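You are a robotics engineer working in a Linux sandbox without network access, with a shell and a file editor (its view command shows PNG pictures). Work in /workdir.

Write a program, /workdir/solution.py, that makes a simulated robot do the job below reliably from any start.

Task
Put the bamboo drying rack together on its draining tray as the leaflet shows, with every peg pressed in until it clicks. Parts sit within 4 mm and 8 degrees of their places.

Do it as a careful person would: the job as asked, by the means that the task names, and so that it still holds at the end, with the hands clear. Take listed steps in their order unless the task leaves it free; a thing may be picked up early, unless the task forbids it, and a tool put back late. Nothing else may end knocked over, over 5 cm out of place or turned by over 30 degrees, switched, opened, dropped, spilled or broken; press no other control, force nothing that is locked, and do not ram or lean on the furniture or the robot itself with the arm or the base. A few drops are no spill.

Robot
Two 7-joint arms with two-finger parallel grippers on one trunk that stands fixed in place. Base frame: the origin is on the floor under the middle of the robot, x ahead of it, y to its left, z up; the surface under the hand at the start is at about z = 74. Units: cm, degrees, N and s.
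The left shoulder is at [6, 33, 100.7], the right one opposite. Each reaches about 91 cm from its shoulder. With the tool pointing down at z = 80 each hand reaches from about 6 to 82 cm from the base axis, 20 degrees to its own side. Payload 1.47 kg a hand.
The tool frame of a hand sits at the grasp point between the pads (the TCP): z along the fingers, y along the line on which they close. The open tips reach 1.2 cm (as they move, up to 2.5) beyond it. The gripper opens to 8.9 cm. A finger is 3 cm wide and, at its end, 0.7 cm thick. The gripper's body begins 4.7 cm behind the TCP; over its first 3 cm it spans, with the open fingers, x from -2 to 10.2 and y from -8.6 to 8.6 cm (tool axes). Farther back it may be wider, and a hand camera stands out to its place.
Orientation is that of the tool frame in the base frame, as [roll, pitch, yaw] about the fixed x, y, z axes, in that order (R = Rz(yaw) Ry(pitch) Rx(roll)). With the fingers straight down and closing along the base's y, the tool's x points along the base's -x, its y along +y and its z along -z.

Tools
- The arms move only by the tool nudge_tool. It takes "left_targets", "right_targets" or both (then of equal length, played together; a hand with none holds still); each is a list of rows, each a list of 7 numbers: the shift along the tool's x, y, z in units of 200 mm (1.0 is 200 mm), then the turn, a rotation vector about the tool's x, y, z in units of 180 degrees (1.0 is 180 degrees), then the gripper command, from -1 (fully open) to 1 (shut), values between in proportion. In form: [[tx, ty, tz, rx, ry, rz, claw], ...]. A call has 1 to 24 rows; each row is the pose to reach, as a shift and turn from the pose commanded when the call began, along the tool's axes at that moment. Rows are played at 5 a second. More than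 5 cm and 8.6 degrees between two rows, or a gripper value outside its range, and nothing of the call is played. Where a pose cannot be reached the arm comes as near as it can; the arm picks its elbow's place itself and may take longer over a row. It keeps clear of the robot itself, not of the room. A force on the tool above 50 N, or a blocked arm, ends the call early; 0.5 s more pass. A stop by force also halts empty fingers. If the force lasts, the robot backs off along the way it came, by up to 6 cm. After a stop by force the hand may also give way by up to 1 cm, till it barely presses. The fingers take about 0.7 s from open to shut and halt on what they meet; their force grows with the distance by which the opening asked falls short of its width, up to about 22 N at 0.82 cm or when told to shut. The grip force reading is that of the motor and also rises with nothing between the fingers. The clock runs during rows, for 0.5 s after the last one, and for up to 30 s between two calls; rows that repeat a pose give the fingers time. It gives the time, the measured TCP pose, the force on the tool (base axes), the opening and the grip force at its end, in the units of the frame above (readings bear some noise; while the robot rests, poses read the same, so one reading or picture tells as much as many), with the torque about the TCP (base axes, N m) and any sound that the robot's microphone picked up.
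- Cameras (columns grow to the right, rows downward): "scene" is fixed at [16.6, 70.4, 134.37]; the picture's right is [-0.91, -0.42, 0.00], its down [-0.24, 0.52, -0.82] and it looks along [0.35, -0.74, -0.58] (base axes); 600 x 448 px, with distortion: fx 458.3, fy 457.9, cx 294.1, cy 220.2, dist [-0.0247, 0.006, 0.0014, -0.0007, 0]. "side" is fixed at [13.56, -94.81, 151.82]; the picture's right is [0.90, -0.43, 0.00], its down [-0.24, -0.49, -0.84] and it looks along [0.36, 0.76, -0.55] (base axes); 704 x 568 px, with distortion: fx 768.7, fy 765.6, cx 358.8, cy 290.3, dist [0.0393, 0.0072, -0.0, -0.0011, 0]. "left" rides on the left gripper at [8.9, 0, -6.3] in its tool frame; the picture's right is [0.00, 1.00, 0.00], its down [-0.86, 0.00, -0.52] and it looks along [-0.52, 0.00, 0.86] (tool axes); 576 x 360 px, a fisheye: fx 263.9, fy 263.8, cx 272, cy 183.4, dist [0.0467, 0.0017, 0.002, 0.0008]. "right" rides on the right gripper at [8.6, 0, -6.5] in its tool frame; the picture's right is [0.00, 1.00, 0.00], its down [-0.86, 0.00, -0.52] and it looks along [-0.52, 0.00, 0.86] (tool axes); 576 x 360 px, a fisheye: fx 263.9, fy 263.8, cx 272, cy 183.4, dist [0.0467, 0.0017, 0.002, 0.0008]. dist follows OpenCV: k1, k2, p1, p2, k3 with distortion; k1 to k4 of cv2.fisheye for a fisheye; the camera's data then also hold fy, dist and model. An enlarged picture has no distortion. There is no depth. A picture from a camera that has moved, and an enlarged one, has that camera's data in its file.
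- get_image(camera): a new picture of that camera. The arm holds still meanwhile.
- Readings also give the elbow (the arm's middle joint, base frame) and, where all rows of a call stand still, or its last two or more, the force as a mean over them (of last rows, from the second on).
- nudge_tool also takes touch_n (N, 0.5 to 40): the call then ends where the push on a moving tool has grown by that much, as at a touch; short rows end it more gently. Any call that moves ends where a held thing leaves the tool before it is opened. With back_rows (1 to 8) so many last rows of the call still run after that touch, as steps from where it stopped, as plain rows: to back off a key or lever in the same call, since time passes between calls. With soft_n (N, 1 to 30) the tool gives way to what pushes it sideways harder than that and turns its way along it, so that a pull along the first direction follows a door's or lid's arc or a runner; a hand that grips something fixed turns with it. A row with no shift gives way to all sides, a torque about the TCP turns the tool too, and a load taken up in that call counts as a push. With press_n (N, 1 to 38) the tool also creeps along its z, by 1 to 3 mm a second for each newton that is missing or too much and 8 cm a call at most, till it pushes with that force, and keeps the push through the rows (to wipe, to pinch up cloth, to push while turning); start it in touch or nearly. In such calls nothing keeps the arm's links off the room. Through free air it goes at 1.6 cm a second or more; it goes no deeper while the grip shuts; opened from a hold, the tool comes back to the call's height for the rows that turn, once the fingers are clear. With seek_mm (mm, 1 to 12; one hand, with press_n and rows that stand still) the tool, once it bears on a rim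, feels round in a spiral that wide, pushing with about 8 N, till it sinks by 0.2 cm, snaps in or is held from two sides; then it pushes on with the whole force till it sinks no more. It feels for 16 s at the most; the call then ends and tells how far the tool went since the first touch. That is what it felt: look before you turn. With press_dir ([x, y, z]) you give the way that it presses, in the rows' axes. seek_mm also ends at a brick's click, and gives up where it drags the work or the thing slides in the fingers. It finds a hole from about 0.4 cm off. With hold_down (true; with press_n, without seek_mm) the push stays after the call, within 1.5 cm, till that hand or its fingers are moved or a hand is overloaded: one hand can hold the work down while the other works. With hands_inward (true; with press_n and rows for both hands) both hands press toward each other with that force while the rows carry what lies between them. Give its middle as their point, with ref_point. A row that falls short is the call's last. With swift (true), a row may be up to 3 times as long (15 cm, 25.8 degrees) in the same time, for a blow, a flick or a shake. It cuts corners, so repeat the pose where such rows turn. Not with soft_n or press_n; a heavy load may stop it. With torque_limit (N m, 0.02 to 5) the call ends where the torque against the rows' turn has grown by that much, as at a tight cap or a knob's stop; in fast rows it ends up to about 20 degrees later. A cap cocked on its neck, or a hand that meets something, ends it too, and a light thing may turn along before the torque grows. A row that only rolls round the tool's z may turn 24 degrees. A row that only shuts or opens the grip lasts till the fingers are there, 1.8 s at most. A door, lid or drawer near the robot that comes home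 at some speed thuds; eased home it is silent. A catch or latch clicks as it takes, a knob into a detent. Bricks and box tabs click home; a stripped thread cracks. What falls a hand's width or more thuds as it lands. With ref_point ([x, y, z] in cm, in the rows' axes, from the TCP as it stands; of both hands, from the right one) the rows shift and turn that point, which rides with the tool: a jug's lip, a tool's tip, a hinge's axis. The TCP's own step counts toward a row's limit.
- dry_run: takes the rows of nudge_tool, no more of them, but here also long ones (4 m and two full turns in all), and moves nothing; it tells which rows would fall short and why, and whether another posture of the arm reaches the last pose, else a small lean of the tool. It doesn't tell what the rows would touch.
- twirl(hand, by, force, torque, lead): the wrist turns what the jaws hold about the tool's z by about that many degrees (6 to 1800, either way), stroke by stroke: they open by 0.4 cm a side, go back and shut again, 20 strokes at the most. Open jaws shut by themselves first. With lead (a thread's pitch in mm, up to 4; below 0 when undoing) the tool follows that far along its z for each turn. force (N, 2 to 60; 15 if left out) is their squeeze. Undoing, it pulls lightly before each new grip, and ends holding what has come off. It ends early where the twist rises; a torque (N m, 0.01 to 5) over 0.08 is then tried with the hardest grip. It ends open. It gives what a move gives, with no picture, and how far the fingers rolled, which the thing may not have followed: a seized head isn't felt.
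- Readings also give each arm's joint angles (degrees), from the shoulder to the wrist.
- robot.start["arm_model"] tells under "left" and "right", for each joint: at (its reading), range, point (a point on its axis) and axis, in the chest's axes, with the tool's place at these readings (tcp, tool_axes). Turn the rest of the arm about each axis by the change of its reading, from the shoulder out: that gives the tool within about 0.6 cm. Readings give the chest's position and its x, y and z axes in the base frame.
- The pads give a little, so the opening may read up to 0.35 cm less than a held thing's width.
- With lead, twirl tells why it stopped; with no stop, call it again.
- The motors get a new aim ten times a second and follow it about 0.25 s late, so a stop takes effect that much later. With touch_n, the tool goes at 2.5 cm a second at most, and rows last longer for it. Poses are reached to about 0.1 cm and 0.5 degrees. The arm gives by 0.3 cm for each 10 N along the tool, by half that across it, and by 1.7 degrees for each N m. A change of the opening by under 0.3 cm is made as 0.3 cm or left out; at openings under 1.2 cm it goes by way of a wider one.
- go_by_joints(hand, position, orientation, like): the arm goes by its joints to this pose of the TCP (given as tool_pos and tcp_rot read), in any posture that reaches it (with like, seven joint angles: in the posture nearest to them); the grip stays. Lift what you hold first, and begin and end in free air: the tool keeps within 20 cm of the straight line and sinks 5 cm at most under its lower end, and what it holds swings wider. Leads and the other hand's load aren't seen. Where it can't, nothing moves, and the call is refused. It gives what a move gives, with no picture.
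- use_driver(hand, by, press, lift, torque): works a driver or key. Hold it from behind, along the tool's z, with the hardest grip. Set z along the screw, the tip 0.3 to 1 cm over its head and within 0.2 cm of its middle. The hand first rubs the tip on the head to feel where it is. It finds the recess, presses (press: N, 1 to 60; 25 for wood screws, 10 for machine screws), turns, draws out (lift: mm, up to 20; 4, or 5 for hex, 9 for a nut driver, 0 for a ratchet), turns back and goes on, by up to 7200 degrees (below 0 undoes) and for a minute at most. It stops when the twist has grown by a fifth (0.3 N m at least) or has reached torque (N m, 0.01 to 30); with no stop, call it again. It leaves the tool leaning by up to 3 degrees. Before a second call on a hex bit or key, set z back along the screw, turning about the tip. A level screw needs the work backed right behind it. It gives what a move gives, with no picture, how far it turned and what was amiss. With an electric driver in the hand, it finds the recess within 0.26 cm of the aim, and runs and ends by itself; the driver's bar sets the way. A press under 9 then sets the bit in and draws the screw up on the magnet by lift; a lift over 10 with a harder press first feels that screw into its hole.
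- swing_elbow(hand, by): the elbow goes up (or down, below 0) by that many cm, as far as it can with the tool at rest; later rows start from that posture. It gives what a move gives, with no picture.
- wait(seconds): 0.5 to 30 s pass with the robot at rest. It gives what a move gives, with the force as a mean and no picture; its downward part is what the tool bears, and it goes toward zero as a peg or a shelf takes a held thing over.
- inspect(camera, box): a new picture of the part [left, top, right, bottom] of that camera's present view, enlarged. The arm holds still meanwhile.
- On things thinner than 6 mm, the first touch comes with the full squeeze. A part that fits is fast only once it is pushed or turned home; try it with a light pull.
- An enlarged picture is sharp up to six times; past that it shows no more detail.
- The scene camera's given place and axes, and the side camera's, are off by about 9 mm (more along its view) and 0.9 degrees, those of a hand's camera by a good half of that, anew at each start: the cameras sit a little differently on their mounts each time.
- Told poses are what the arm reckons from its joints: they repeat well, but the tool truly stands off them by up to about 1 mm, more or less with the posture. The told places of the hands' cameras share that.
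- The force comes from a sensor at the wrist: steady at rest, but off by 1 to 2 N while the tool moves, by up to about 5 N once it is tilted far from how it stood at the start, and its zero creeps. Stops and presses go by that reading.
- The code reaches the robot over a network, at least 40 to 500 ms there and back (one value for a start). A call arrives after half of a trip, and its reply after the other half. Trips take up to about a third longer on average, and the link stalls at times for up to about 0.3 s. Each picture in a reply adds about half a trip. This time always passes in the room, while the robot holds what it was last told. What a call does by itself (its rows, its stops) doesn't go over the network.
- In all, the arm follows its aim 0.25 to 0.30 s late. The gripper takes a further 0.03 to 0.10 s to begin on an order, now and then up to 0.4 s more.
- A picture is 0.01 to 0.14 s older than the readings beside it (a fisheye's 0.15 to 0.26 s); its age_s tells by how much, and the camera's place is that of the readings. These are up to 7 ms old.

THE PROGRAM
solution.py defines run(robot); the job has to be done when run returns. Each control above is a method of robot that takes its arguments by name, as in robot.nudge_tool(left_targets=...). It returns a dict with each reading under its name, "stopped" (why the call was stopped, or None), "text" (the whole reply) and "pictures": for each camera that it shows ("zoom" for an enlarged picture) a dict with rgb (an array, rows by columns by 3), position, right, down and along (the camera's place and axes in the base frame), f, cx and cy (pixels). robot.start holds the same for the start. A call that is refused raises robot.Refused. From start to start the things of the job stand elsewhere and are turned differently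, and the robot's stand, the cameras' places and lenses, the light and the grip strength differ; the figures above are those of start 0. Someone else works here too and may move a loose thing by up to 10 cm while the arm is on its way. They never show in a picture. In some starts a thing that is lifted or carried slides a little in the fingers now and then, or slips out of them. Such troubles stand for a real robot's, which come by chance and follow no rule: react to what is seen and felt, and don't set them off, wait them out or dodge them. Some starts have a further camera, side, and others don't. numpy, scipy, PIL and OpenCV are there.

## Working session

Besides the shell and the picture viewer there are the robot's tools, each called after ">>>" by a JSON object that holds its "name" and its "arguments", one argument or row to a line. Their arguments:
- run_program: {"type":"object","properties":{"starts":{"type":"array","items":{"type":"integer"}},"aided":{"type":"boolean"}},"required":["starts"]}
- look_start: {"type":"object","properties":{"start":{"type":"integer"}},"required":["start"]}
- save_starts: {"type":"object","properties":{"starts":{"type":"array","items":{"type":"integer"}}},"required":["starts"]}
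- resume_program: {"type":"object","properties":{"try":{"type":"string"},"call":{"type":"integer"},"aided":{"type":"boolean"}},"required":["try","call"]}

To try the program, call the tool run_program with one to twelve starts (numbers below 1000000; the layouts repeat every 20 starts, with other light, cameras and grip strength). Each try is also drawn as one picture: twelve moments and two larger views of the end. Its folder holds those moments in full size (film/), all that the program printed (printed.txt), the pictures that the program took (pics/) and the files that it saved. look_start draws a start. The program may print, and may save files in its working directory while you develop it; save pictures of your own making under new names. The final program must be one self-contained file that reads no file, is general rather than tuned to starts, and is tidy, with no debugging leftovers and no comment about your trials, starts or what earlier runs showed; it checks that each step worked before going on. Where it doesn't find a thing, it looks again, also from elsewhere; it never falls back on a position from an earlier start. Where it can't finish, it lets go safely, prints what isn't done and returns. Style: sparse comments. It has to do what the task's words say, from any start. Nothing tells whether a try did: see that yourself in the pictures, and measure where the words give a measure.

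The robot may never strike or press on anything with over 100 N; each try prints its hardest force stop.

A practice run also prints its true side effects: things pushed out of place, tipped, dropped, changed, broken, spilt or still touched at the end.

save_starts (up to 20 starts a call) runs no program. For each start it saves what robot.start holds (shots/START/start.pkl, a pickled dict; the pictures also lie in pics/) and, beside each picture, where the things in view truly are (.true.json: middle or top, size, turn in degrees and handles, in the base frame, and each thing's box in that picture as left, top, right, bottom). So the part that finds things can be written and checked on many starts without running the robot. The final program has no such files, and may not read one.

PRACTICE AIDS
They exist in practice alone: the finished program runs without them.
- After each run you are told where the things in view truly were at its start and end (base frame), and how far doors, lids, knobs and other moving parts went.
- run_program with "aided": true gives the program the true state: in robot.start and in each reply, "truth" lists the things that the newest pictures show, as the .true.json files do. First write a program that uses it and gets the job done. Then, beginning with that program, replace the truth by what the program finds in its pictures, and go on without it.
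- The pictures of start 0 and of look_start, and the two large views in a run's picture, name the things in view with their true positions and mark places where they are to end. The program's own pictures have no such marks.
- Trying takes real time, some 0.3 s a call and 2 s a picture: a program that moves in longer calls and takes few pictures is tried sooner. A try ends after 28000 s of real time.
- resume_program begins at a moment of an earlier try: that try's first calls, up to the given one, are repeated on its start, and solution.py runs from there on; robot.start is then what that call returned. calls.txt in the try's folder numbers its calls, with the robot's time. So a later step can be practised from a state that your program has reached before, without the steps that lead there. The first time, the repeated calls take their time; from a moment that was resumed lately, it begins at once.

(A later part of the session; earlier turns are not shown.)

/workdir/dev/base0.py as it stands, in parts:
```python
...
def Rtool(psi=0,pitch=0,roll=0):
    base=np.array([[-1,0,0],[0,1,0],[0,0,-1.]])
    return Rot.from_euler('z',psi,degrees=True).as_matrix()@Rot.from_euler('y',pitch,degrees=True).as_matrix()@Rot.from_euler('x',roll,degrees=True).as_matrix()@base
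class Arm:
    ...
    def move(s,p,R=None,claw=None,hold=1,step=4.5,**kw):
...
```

```bash
cd /workdir; sed -n 3,36p runs/004_start0/printed.txt | cut -c1-330; cat runs/004_start0/calls.txt | cut -c1-200; ls runs/004_start0/pics; python3 -c "
import cv2,numpy as np,pickle
L=[e[3]['rgb'][:,:,::-1] for e in pickle.load(open('runs/004_start0/log.pkl','rb'))]
cv2.imwrite('tmp/a.png',np.hstack([np.vstack([L[0],L[3]])[72:-72],L[1],L[4]]))
"
```

```text
left_tool_pos: [42.59, 18.09, 107.15]
left_tcp_rot: [180.0, 0.0, 180.0]
left_ft_force: [0.1, 0.0, 0.0]
left_wrist_torque: [0.01, 0.01, 0.0]
left_width: 8.87
left_grip_force: 0.0
left_joint angles: [38.9, -16.9, -14.2, 116.5, -4.1, 80.0, -154.0]
left_elbow: [4.0, 36.3, 130.2]
right_tool_pos: [39.96, -35.0, 104.99]
right_tcp_rot: [-180.0, 0.1, -180.0]
right_ft_force: [-0.1, 0.0, 0.0]
right_wrist_torque: [0.01, -0.01, 0.0]
right_width: 8.87
right_grip_force: 0.1
right_joint angles: [66.8, -48.7, -47.4, 126.6, -33.6, 90.8, -149.4]
right_elbow: [1.8, -52.62, 122.71]
right joints allow a turn about the tool's z of: [360.0, -70.0]
chest position: [-0.0, 0.0, 100.71]
chest axes: [[1.0, -0.0001, 0.0], [0.0001, 1.0, 0.0], [0.0, 0.0, 1.0]]
['stopped', 'text', 'time', 'left_tool_pos', 'left_tcp_rot', 'left_ft_force', 'left_wrist_torque', 'left_width', 'left_grip_force', 'left_joint angles', 'left_elbow', 'right_tool_pos', 'right_tcp_rot', 'right_ft_force', 'right_wrist_torque', 'right_width', 'right_grip_force', 'right_joint angles', 'right_elbow', "right joints al
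left n 7 t 4.0 real 3.2 pos [49.93  2.01 91.98] err [-0.07  0.01 -0.02] [ 0.04  0.   -0.09] w 8.87 F [0.3, 0.1, 0.0] J [36.7, 34.4, -10.1, 76.5, 16.9, 92.3, -155.4] None []
left n 2 t 5.2 real 1.5 pos [50.04  2.04 92.06] err [0.04 0.04 0.06] [ 0.04 -0.1  -0.09] w 8.87 F [0.1, 0.0, -0.1] J [36.6, 34.4, -10.1, 76.3, 16.9, 92.4, -155.4] None []
shot 2.6 ['left'] {'position': array([ 44.59,   2.05, 101.6 ]), 'right': array([-0.0018,  1.    , -0.0015]), 'down': array([0.9942, 0.0019, 0.1077]), 'along': array([ 0.1077, -0.0013, -0.9942]), 'f': 263.9, 'cx': 272.0, 'cy': 183.4, 'fy': 263.8, 'dist': array([0.0467, 0.0017, 0.002 , 0.0008]), 'model': 'fisheye', 'age_s': 0.183}
shot 1.9 ['zoom'] {'position': array([ 44.59,   2.05, 101.61]), 'right': array([-0.0018,  1.    , -0.0015]), 'down': array([0.9942, 0.0019, 0.1077]), 'along': array([ 0.1077, -0.0013, -0.9942]), 'f': 516.1, 'cx': 279.9, 'cy': 371.2, 'age_s': 0.193} (576, 576, 3) 1.96 times; it has an f, cx and cy of its own
shot 2.4 ['zoom'] {'position': array([ 44.59,   2.05, 101.61]), 'right': array([-0.0018,  1.    , -0.0015]), 'down': array([0.9942, 0.0019, 0.1078]), 'along': array([ 0.1078, -0.0013, -0.9942]), 'f': 134.3, 'cx': 287.8, 'cy': 287.8, 'age_s': 0.167} (576, 576, 3) 0.51 times; it has an f, cx and cy of its own
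left n 7 t 8.5 real 3.2 pos [50.09 26.97 89.96] err [ 0.09 -0.03 -0.04] [-0.03  0.    0.27] w 8.87 F [0.1, 0.2, -0.2] J [22.4, 19.8, -20.3, 102.7, 11.7, 83.7, -172.4] None []
shot 1.6 ['left'] {'position': array([44.74, 26.06, 99.51]), 'right': array([-0.1684,  0.9858, -0.002 ]), 'down': array([0.9802, 0.1677, 0.1055]), 'along': array([ 0.1043,  0.0158, -0.9944]), 'f': 263.9, 'cx': 272.0, 'cy': 183.4, 'fy': 263.8, 'dist': array([0.0467, 0.0017, 0.002 , 0.0008]), 'model': 'fisheye', 'age_s': 0.168} (3
shot 2.0 ['zoom'] {'position': array([44.74, 26.06, 99.51]), 'right': array([-0.1684,  0.9858, -0.002 ]), 'down': array([0.9802, 0.1676, 0.1057]), 'along': array([ 0.1044,  0.0159, -0.9944]), 'f': 679.2, 'cx': 262.6, 'cy': 416.8, 'age_s': 0.166} (576, 576, 3) 2.57 times; it has an f, cx and cy of its own
every row is in reach
left hand would fall short: row 9, 10, 11 (row 9: the arm is stretched; short by 3.1 cm and 7.0 degrees; no clear posture reaches the last pose from here)
time: 10.8
left_tool_pos: [50.1, 26.94, 89.97]
left_tcp_rot: [-179.9, -25.0, -170.3]
left_ft_force: [0.1, 0.2, -0.2]
1 1.8 s nudge_tool
2 4.0 s nudge_tool
3 5.2 s nudge_tool
4 5.4 s get_image
5 5.8 s inspect
6 6.1 s inspect
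7 8.5 s nudge_tool
8 8.7 s get_image
9 9.1 s inspect
10 9.3 s dry_run
11 9.6 s dry_run
12 10.8 s wait
000_left.json
000_left.png
000_right.json
000_right.png
000_scene.json
000_scene.png
000_side.json
000_side.png
005_left.json
005_left.png
006_zoom.json
006_zoom.png
007_zoom.json
007_zoom.png
009_left.json
009_left.png
010_zoom.json
010_zoom.png
```

View /workdir/tmp/a.png

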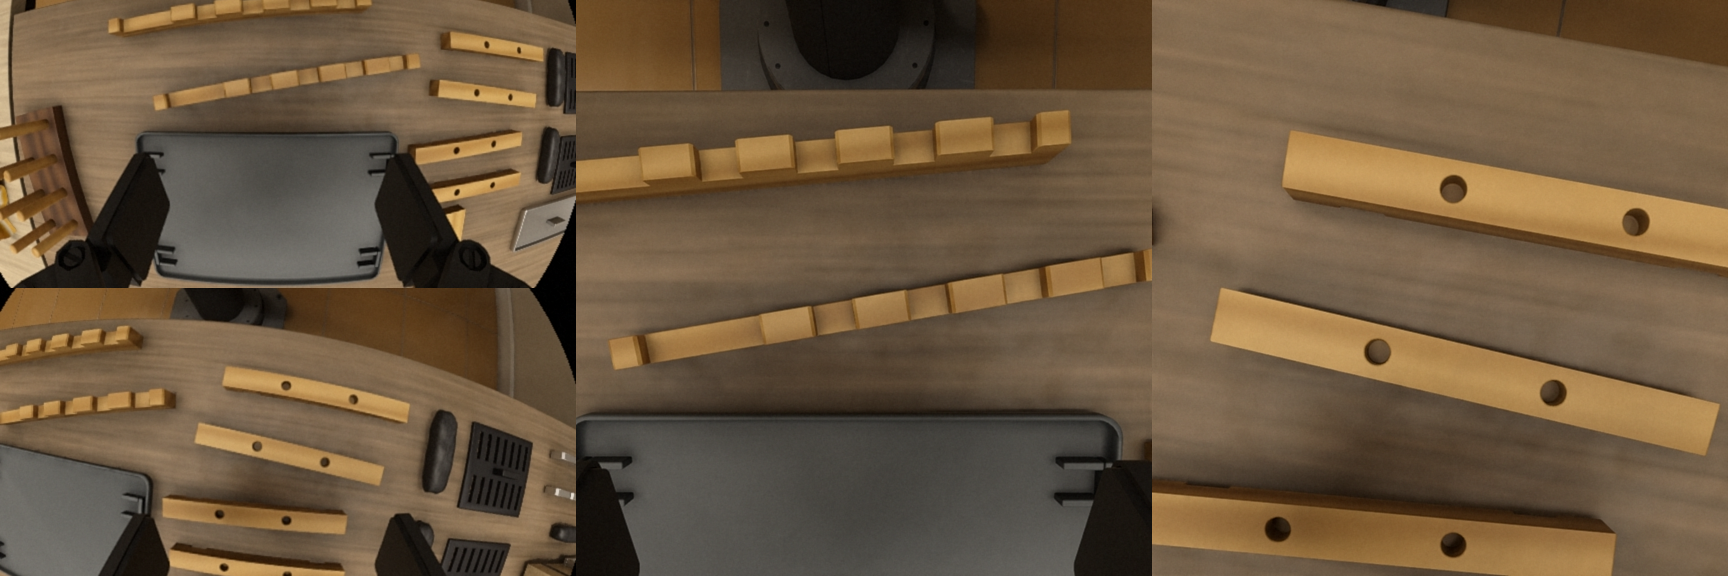

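```bash
cd /workdir; cat dev/base0.py > solution.py; cat >> solution.py <<'E'
CAM=np.array([8.8,0,-6.4]); ALONG=np.array([-0.516,0,0.857])
def pix(p,P):
    d=np.atleast_2d(P)-p['position']; x,y,z=d@p['right'],d@p['down'],d@p['along']
    r=np.hypot(x,y)+1e-9; th=np.arctan2(r,z); k=p['dist']; td=th*(1+k[0]*th**2+k[1]*th**4+k[2]*th**6+k[3]*th**8)
    return np.c_[p['cx']+p['f']*td*x/r,p['cy']+p['fy']*td*y/r]
def run(robot):
    L=Arm(robot,'left'); Rr=Arm(robot,'right')
    log=[]
    def shot(a,box=None,cam=None):
        cam=cam or a.side
        r=robot.get_image(camera=cam) if box is None else robot.inspect(camera=cam,box=box)
        p=list(r['pictures'].values())[0]
        log.append((a.side,a.p.copy(),a.R.copy(),p,a.last[a.side+'_width']))
        return p
    def view(a,T,dist,psi,pitch,h=70):
        R=Rtool(psi,pitch); c=np.array(T)-dist*(R@ALONG); p=c-R@CAM
        a.move(p,R,hold=2); shot(a); shot(a,[272-h,183-h,272+h,183+h])
    th=robot.start['truth']
    Rr.move([40,-38,105],Rtool(0))
    T=[49,27,75]
    view(L,T,26,0,25,110); view(L,T,24,45,0,110); view(L,T,24,90,20,110); view(L,T,24,135,0,110); view(L,T,24,180,10,110)
    view(L,[46.4,22,75],16,100,0,70)
    view(L,[40.7,29.5,75],22,0,-25,110)
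    view(L,[69.3,24.1,75],22,10,20,110)
    view(L,[69.3,24.1,75],24,95,-20,110)
    view(L,[59,2,75],30,90,25,130)
    view(L,[59,2,75],30,0,25,130)
    view(L,[53,14,75],17,0,25,50)
    view(L,[53,-10,75],17,0,25,50)
    view(L,[38.6,-1.6,75],28,0,-20,140)
    L.move([45,15,95],Rtool(0))
    L.move([60,2,84],Rtool(0))
    for claw in [-1,-0.4,0.2,0.6,1]:
        L.move([60,2,78],Rtool(0),claw=claw,hold=5); shot(L)
        r=L.move([60,2,74],Rtool(0),touch_n=3,step=0.3,hold=0); print(r['text'][:150])
    L.move([60,2,84],Rtool(0))
    L.move([44,-19,84],Rtool(0)) if 0 else None
    L.move([45,25,100],Rtool(0))
    view(Rr,[57,-27,79],24,0,25,110); view(Rr,[57,-27,79],24,-60,0,110); view(Rr,[57,-27,79],24,-120,10,110)
    view(Rr,[76.6,-10.1,80],24,0,0,90)
    x,y=49.9,-25.7
    Rr.move([x,y,92],Rtool(9),claw=0.3); shot(Rr)
    Rr.move([x,y,83.4],Rtool(9)); shot(Rr); Rr.move([x,y,83.4],Rtool(9),claw=1,hold=3); shot(Rr)
    Rr.move([x,y,90],Rtool(9),step=1); shot(Rr); shot(Rr,[200,100,344,330])
    p=shot(Rr,cam='side'); shot(Rr,[330,300,430,460],cam='side')
    pickle.dump(log,open('log.pkl','wb'))
E
```

```text
(no output)
```

>>> {"name": "run_program", "arguments": {
  "starts": [0],
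  "aided": true
}}

```text
start 0: the program ran to its end; ended at 106 s after 85 calls; force stops 0; side effects: dr peg00 is still touched; picture: runs/005_start0/film.png
truly, at the start (base frame, cm): notched rail middle [38.6, -1.6, 75.6], turned -85.0 degrees; notched rail middle [45.3, 3.5, 75.6], turned -81.0 degrees; drilled slat middle [40.7, 29.5, 75.0], turned -1.0 degrees; drilled slat middle [46.4, 28.0, 75.0], turned -3.0 degrees; drilled slat middle [52.5, 25.6, 75.0], turned 4.0 degrees; drilled slat middle [57.8, 26.6, 75.0], turned 2.0 degrees; cup shelf middle [69.3, 24.1, 74.8], turned -84.0 degrees; chopstick cup middle [76.6, -10.1, 79.0], turned -35.0 degrees; bamboo peg middle [49.9, -25.7, 79.1], turned -81.0 degrees; bamboo peg middle [50.6, -30.2, 79.1], turned -81.0 degrees; bamboo peg middle [54.3, -25.0, 79.1], turned -81.0 degrees; bamboo peg middle [55.0, -29.5, 79.1], turned -81.0 degrees; bamboo peg middle [58.6, -24.3, 79.1], turned -81.0 degrees; bamboo peg middle [59.3, -28.7, 79.1], turned -81.0 degrees; bamboo peg middle [62.9, -23.6, 79.1], turned -81.0 degrees; bamboo peg middle [63.7, -28.0, 79.1], turned -81.0 degrees
truly, at the end (base frame, cm): notched rail middle [38.6, -1.6, 75.6], turned -85.0 degrees; notched rail middle [45.3, 3.5, 75.6], turned -81.0 degrees; drilled slat middle [40.7, 29.5, 75.0], turned -1.0 degrees; drilled slat middle [46.4, 28.0, 75.0], turned -3.0 degrees; drilled slat middle [52.5, 25.6, 75.0], turned 4.0 degrees; drilled slat middle [57.8, 26.6, 75.0], turned 2.0 degrees; cup shelf middle [69.3, 24.1, 74.8], turned -84.0 degrees; chopstick cup middle [76.6, -10.1, 79.0], turned -35.0 degrees; bamboo peg middle [50.0, -25.7, 85.8], turned -81.0 degrees; bamboo peg middle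 [50.7, -30.2, 79.1], turned -81.0 degrees; bamboo peg middle [54.3, -25.0, 79.1], turned -81.0 degrees; bamboo peg middle [55.0, -29.5, 79.1], turned -81.0 degrees; bamboo peg middle [58.6, -24.3, 79.1], turned -81.0 degrees; bamboo peg middle [59.3, -28.7, 79.1], turned -81.0 degrees; bamboo peg middle [62.9, -23.6, 79.1], turned -81.0 degrees; bamboo peg middle [63.7, -28.0, 79.1], turned -81.0 degrees
ce: [0.1, 0.3, 0.7]
left_wrist_torque: [0.0, 0.02, 0.01
left n 6 t 74.9 real 1.8 pos [59.96  1.97 78.01] err [-0.04 -0.03  0.01] [-0.3 -0.1 -0.2] w 0.0 F [0.0, 0.0, 0.0] J [162.8, -83.7, -93.8, 82.9, -83.5, 87.3, -114.5] None []
left n 14 t 77.3 real 1.5 pos [59.99  1.97 76.83] err [-0.01 -0.03  2.83] [-0.2 -0.1 -0.2] w 0.0 F [0.3, -0.3, 0.6] J [162.7, -84.5, -94.7, 83.0, -84.1, 86.2, -114.5] stopped in row 7 (left hand): the force on the tool changed by as much as was asked; the commanded pose now lies on the row's line, as far along as the tool got []
time: 77.3
left_tool_pos: [59.99, 1.97, 76.83]
left_tcp_rot: [179.8, 0.1, -179.8]
left_ft_force: [0.3, -0.3, 0.6]
left_wrist_torque: [0.01, 0.04, 0.01
left n 3 t 78.6 real 1.4 pos [59.92  2.03 84.03] err [-0.08  0.03  0.03] [0.1 0.2 0.3] w 0.0 F [0.4, 0.1, 0.0] J [162.9, -78.8, -90.3, 81.2, -78.7, 91.4, -116.0] None []
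left n 9 t 81.2 real 2.1 pos [45.   25.06 99.93] err [ 0.    0.06 -0.07] [ 0.2 -0.3  0.2] w 0.0 F [0.0, 0.1, 0.2] J [113.3, -76.2, -58.7, 121.0, -60.9, 107.7, -117.3] None []
right n 8 t 83.6 real 3.7 pos [ 59.79 -26.97  93.37] err [0.05 0.03 0.01] [ 0.04 -0.1  -0.09] w 8.87 F [0.1, 0.2, 0.1] J [152.7, -53.9, -117.8, 64.1, -34.8, 107.7, -153.2] None []
right n 11 t 87.2 real 4.3 pos [ 55.13 -23.93  93.14] err [-0.08 -0.03 -0.03] [0.1 0.2 0.2] w 8.87 F [0.1, -0.5, -0.1] J [126.5, -20.0, -109.9, 112.9, -21.2, 62.0, -93.9] None []
right n 10 t 90.7 real 3.2 pos [ 57.52 -26.06  93.66] err [-0.01  0.01  0.08] [-0.18 -0.2  -0.1 ] w 8.87 F [0.0, -0.2, -0.1] J [126.4, -14.4, -117.8, 115.2, -6.4, 52.0, -49.3] None []
right n 18 t 95.5 real 6.1 pos [ 71.49 -11.75  94.06] err [-1.53 -1.65 -0.11] [-1.35  0.37 11.31] w 8.87 F [0.0, 0.4, -0.3] J [175.1, -71.8, -92.9, 39.8, -74.7, 101.5, -132.5] None []
right n 7 t 98.3 real 2.9 pos [ 49.92 -25.62  92.07] err [0.02 0.08 0.07] [ 0.2 -0.3  0.1] w 3.08 F [0.0, 0.1, -0.3] J [114.0, -76.4, -71.9, 120.5, -69.3, 98.1, -130.8] None []
right n 3 t 100.0 real 1.8 pos [ 49.85 -25.73  83.34] err [-0.05 -0.03 -0.06] [-0.1  0.3 -0.4] w 3.08 F [-0.1, -0.1, 0.0] J [112.6, -81.6, -82.2, 125.6, -78.4, 91.5, -130.4] None []
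right n 4 t 101.8 real 3.0 pos [ 49.85 -25.73  83.37] err [-0.05 -0.03 -0.03] [-0.1  0.2  0.1] w 1.27 F [-0.1, -0.3, -0.3] J [112.6, -81.6, -82.2, 125.7, -78.4, 91.5, -129.9] None []
right n 8 t 104.6 real 4.4 pos [ 49.9  -25.68  90.1 ] err [0.   0.02 0.1 ] [0.3 0.  0.1] w 1.27 F [0.0, 0.0, -0.6] J [113.5, -77.2, -74.2, 122.0, -71.0, 96.4, -130.6] None []
```

```bash
cd /workdir; cut -c1-220 runs/005_start0/printed.txt | grep -v '^left_\|^right_'; python3 -c "
import cv2,numpy as np,pickle
log=pickle.load(open('runs/005_start0/log.pkl','rb'))
L=[]
for i,e in enumerate(log):
    if 'model' in e[3]: continue
    im=cv2.resize(e[3]['rgb'][:,:,::-1],(576,576)); cv2.putText(im,str(i),(10,30),0,1,(0,0,255),2); L.append(im)
print(len(L))
while len(L)%3: L.append(L[0]*0)
cv2.imwrite('tmp/a.png',np.vstack([np.hstack(L[i:i+3]) for i in (3,6,9)]))
cv2.imwrite('tmp/b.png',np.vstack([np.hstack(L[i:i+3]) for i in (12,15,18)]))
"
```

```text
right n 5 t 1.8 real 1.3 pos [ 39.99 -38.   104.98] err [-0.01  0.   -0.02] [ 0. -0. -0.] w 8.87 F [0.0, 0.0, 0.1] J [65.1, -50.5, -48.9, 125.8, -35.6, 92.2, -152.6] None []
left n 7 t 4.0 real 1.3 pos [51.52 26.99 91.34] err [-0.01 -0.01 -0.  ] [ 0.04 -0.1  -0.09] w 8.87 F [0.1, 0.1, -0.1] J [8.5, 21.2, -2.8, 96.8, 3.4, 86.9, -175.1] None []
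left n 9 t 7.2 real 3.2 pos [46.47 24.43 89.21] err [ 0.   -0.04  0.04] [-0.2 -0.  -0. ] w 8.87 F [0.0, 0.2, 0.0] J [13.7, -4.8, -1.7, 135.4, -0.3, 49.6, -122.8] None []
left n 9 t 10.6 real 4.1 pos [48.98 28.56 89.53] err [-0.02  0.08 -0.01] [ 0.1  -0.1   0.28] w 8.87 F [0.1, 0.0, 0.2] J [6.7, -0.9, -9.3, 131.7, 25.1, 52.8, -108.8] None []
left n 9 t 13.8 real 3.4 pos [51.61 24.43 89.16] err [ 0.08 -0.04 -0.01] [-0.3  0.  -0.2] w 8.87 F [0.0, 0.3, -0.1] J [13.1, 4.4, -2.6, 124.9, 0.6, 50.9, -34.8] None []
left n 8 t 16.9 real 3.3 pos [50.08 26.97 89.6 ] err [ 0.01 -0.03  0.02] [-0.28 -0.1  -0.1 ] w 8.87 F [0.1, 0.0, 0.3] J [11.2, -5.4, -3.0, 138.5, -2.4, 37.1, 10.0] None []
left n 13 t 21.0 real 4.1 pos [46.29 22.59 82.23] err [-0.02  0.05 -0.08] [ 0.4 -0.1  0. ] w 8.87 F [0.3, 0.2, 0.1] J [15.5, 3.6, -1.0, 139.5, -0.3, 36.6, -65.1] None []
left n 15 t 26.3 real 6.1 pos [33.13 29.55 85.31] err [0.01 0.05 0.1 ] [-0.04 -0.   -0.09] w 8.87 F [0.2, 0.0, 0.2] J [36.9, -61.4, -48.3, 180.6, -70.7, 42.9, -128.6] None []
left n 11 t 29.9 real 2.5 pos [69.04 24.5  87.32] err [-2.09  0.08 -0.26] [-0.23 -2.2   0.66] w 8.87 F [0.2, 0.1, -0.4] J [175.7, -71.9, -129.2, 24.9, -39.9, 107.8, -154.6] None []
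left n 14 t 35.1 real 4.3 pos [69.9  16.09 87.02] err [-0.12  0.17 -0.07] [0.3 0.  0. ] w 8.87 F [0.0, 0.0, 0.0] J [175.1, -78.2, -91.2, 48.3, -94.6, 111.4, -44.8] None []
left n 8 t 38.1 real 2.4 pos [59.23  4.02 95.41] err [ 0.23 -0.09  0.09] [-0.17  0.2  -0.27] w 8.87 F [0.1, 0.3, -0.1] J [148.2, -92.1, -67.2, 92.9, -78.8, 90.7, -26.8] None []
left n 14 t 41.3 real 2.0 pos [60.41  2.8  95.35] err [-0.7   0.8   0.03] [ 13.35   0.22 -28.71] w 8.87 F [0.2, -0.1, 0.2] J [175.8, -72.0, -91.9, 43.6, -50.8, 108.1, -101.2] None []
left n 6 t 43.9 real 1.5 pos [56.5  14.03 82.33] err [ 0.02  0.03 -0.06] [ 0.12 -0.1   0.18] w 8.87 F [0.2, 0.3, 0.0] J [154.3, -79.7, -93.5, 74.9, -59.9, 105.4, -128.7] None []
left n 8 t 46.3 real 1.4 pos [56.46  2.06 82.37] err [-0.02 12.06 -0.02] [-0.06 -0.4  -0.09] w 8.87 F [0.3, 0.2, 0.0] J [175.3, -82.7, -92.1, 56.1, -62.8, 107.3, -125.1] None []
left n 9 t 49.5 real 1.7 pos [27.29 -1.69 89.64] err [ 0.02 -0.09  0.04] [ 0.13  0.1  -0.19] w 8.87 F [0.1, 0.0, 0.1] J [155.4, -63.3, -71.9, 138.6, -77.1, 90.1, -62.5] None []
left n 7 t 52.2 real 1.3 pos [45.03 15.   95.05] err [0.03 0.   0.05] [-0.1 -0.1  0.2] w 8.87 F [0.1, -0.1, 0.0] J [128.7, -77.3, -66.7, 120.5, -66.8, 102.8, -105.8] None []
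left n 7 t 54.4 real 1.7 pos [59.98  2.06 83.93] err [-0.02  0.06 -0.07] [-0.3  0.1 -0.2] w 8.87 F [0.4, 0.3, 0.1] J [163.1, -80.0, -89.1, 81.1, -80.3, 92.7, -115.3] None []
left n 7 t 56.7 real 1.3 pos [60.05  1.92 78.05] err [ 0.05 -0.08  0.05] [ 0.3  0.1 -0.2] w 8.87 F [0.2, 0.1, 0.0] J [162.6, -85.0, -92.3, 82.7, -84.6, 88.1, -114.7] None []
left n 14 t 59.8 real 1.7 pos [60.    2.01 75.64] err [0.   0.01 1.64] [0.2 0.  0.3] w 8.87 F [0.1, -0.1, 0.5] J [162.5, -86.6, -94.3, 82.9, -85.9, 86.0, -115.1] stopped in row 10 (left hand): the force on the tool chang
time: 59.8
left n 6 t 61.8 real 1.4 pos [60.    1.93 77.98] err [ 0.   -0.07 -0.02] [ 0.2  0.1 -0.2] w 6.19 F [0.1, 0.0, 0.0] J [162.5, -84.7, -92.9, 82.8, -84.2, 87.7, -114.6] None []
left n 14 t 64.3 real 1.3 pos [60.    1.97 76.49] err [ 0.   -0.03  2.49] [ 0.1 -0.  -0.2] w 6.19 F [-0.1, 0.5, 0.3] J [162.6, -85.6, -94.1, 82.9, -85.0, 86.4, -114.5] stopped in row 8 (left hand): the force on the tool 
time: 64.3
left n 6 t 66.3 real 1.2 pos [59.96  2.05 77.98] err [-0.04  0.05 -0.02] [-0.5 -0.2  0.2] w 3.51 F [-0.1, 0.1, 0.1] J [162.8, -84.1, -93.4, 82.9, -84.1, 87.8, -114.9] None []
left n 14 t 68.6 real 1.2 pos [59.97  1.94 76.89] err [-0.03 -0.06  2.89] [-0.3 -0.1  0.3] w 3.51 F [-0.3, -0.1, 0.6] J [162.9, -84.9, -94.2, 82.8, -84.6, 86.7, -115.0] stopped in row 6 (left hand): the force on the tool
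time: 68.6
left n 6 t 70.7 real 1.2 pos [60.02  2.13 77.96] err [ 0.02  0.13 -0.04] [ 0.4  0.2 -0.2] w 1.81 F [0.1, 0.2, 0.1] J [162.1, -84.3, -93.3, 83.1, -83.6, 87.1, -114.9] None []
left n 14 t 72.9 real 1.8 pos [60.08  2.04 76.94] err [0.08 0.04 2.94] [ 0.3  0.1 -0.2] w 1.81 F [0.1, 0.3, 0.7] J [162.4, -84.9, -94.2, 82.9, -84.1, 86.2, -114.8] stopped in row 6 (left hand): the force on the tool chan
time: 72.9
left n 6 t 74.9 real 1.8 pos [59.96  1.97 78.01] err [-0.04 -0.03  0.01] [-0.3 -0.1 -0.2] w 0.0 F [0.0, 0.0, 0.0] J [162.8, -83.7, -93.8, 82.9, -83.5, 87.3, -114.5] None []
left n 14 t 77.3 real 1.5 pos [59.99  1.97 76.83] err [-0.01 -0.03  2.83] [-0.2 -0.1 -0.2] w 0.0 F [0.3, -0.3, 0.6] J [162.7, -84.5, -94.7, 83.0, -84.1, 86.2, -114.5] stopped in row 7 (left hand): the force on the tool c
time: 77.3
left n 3 t 78.6 real 1.4 pos [59.92  2.03 84.03] err [-0.08  0.03  0.03] [0.1 0.2 0.3] w 0.0 F [0.4, 0.1, 0.0] J [162.9, -78.8, -90.3, 81.2, -78.7, 91.4, -116.0] None []
left n 9 t 81.2 real 2.1 pos [45.   25.06 99.93] err [ 0.    0.06 -0.07] [ 0.2 -0.3  0.2] w 0.0 F [0.0, 0.1, 0.2] J [113.3, -76.2, -58.7, 121.0, -60.9, 107.7, -117.3] None []
right n 8 t 83.6 real 3.7 pos [ 59.79 -26.97  93.37] err [0.05 0.03 0.01] [ 0.04 -0.1  -0.09] w 8.87 F [0.1, 0.2, 0.1] J [152.7, -53.9, -117.8, 64.1, -34.8, 107.7, -153.2] None []
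right n 11 t 87.2 real 4.3 pos [ 55.13 -23.93  93.14] err [-0.08 -0.03 -0.03] [0.1 0.2 0.2] w 8.87 F [0.1, -0.5, -0.1] J [126.5, -20.0, -109.9, 112.9, -21.2, 62.0, -93.9] None []
right n 10 t 90.7 real 3.2 pos [ 57.52 -26.06  93.66] err [-0.01  0.01  0.08] [-0.18 -0.2  -0.1 ] w 8.87 F [0.0, -0.2, -0.1] J [126.4, -14.4, -117.8, 115.2, -6.4, 52.0, -49.3] None []
right n 18 t 95.5 real 6.1 pos [ 71.49 -11.75  94.06] err [-1.53 -1.65 -0.11] [-1.35  0.37 11.31] w 8.87 F [0.0, 0.4, -0.3] J [175.1, -71.8, -92.9, 39.8, -74.7, 101.5, -132.5] None []
right n 7 t 98.3 real 2.9 pos [ 49.92 -25.62  92.07] err [0.02 0.08 0.07] [ 0.2 -0.3  0.1] w 3.08 F [0.0, 0.1, -0.3] J [114.0, -76.4, -71.9, 120.5, -69.3, 98.1, -130.8] None []
right n 3 t 100.0 real 1.8 pos [ 49.85 -25.73  83.34] err [-0.05 -0.03 -0.06] [-0.1  0.3 -0.4] w 3.08 F [-0.1, -0.1, 0.0] J [112.6, -81.6, -82.2, 125.6, -78.4, 91.5, -130.4] None []
right n 4 t 101.8 real 3.0 pos [ 49.85 -25.73  83.37] err [-0.05 -0.03 -0.03] [-0.1  0.2  0.1] w 1.27 F [-0.1, -0.3, -0.3] J [112.6, -81.6, -82.2, 125.7, -78.4, 91.5, -129.9] None []
right n 8 t 104.6 real 4.4 pos [ 49.9  -25.68  90.1 ] err [0.   0.02 0.1 ] [0.3 0.  0.1] w 1.27 F [0.0, 0.0, -0.6] J [113.5, -77.2, -74.2, 122.0, -71.0, 96.4, -130.6] None []
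20
```

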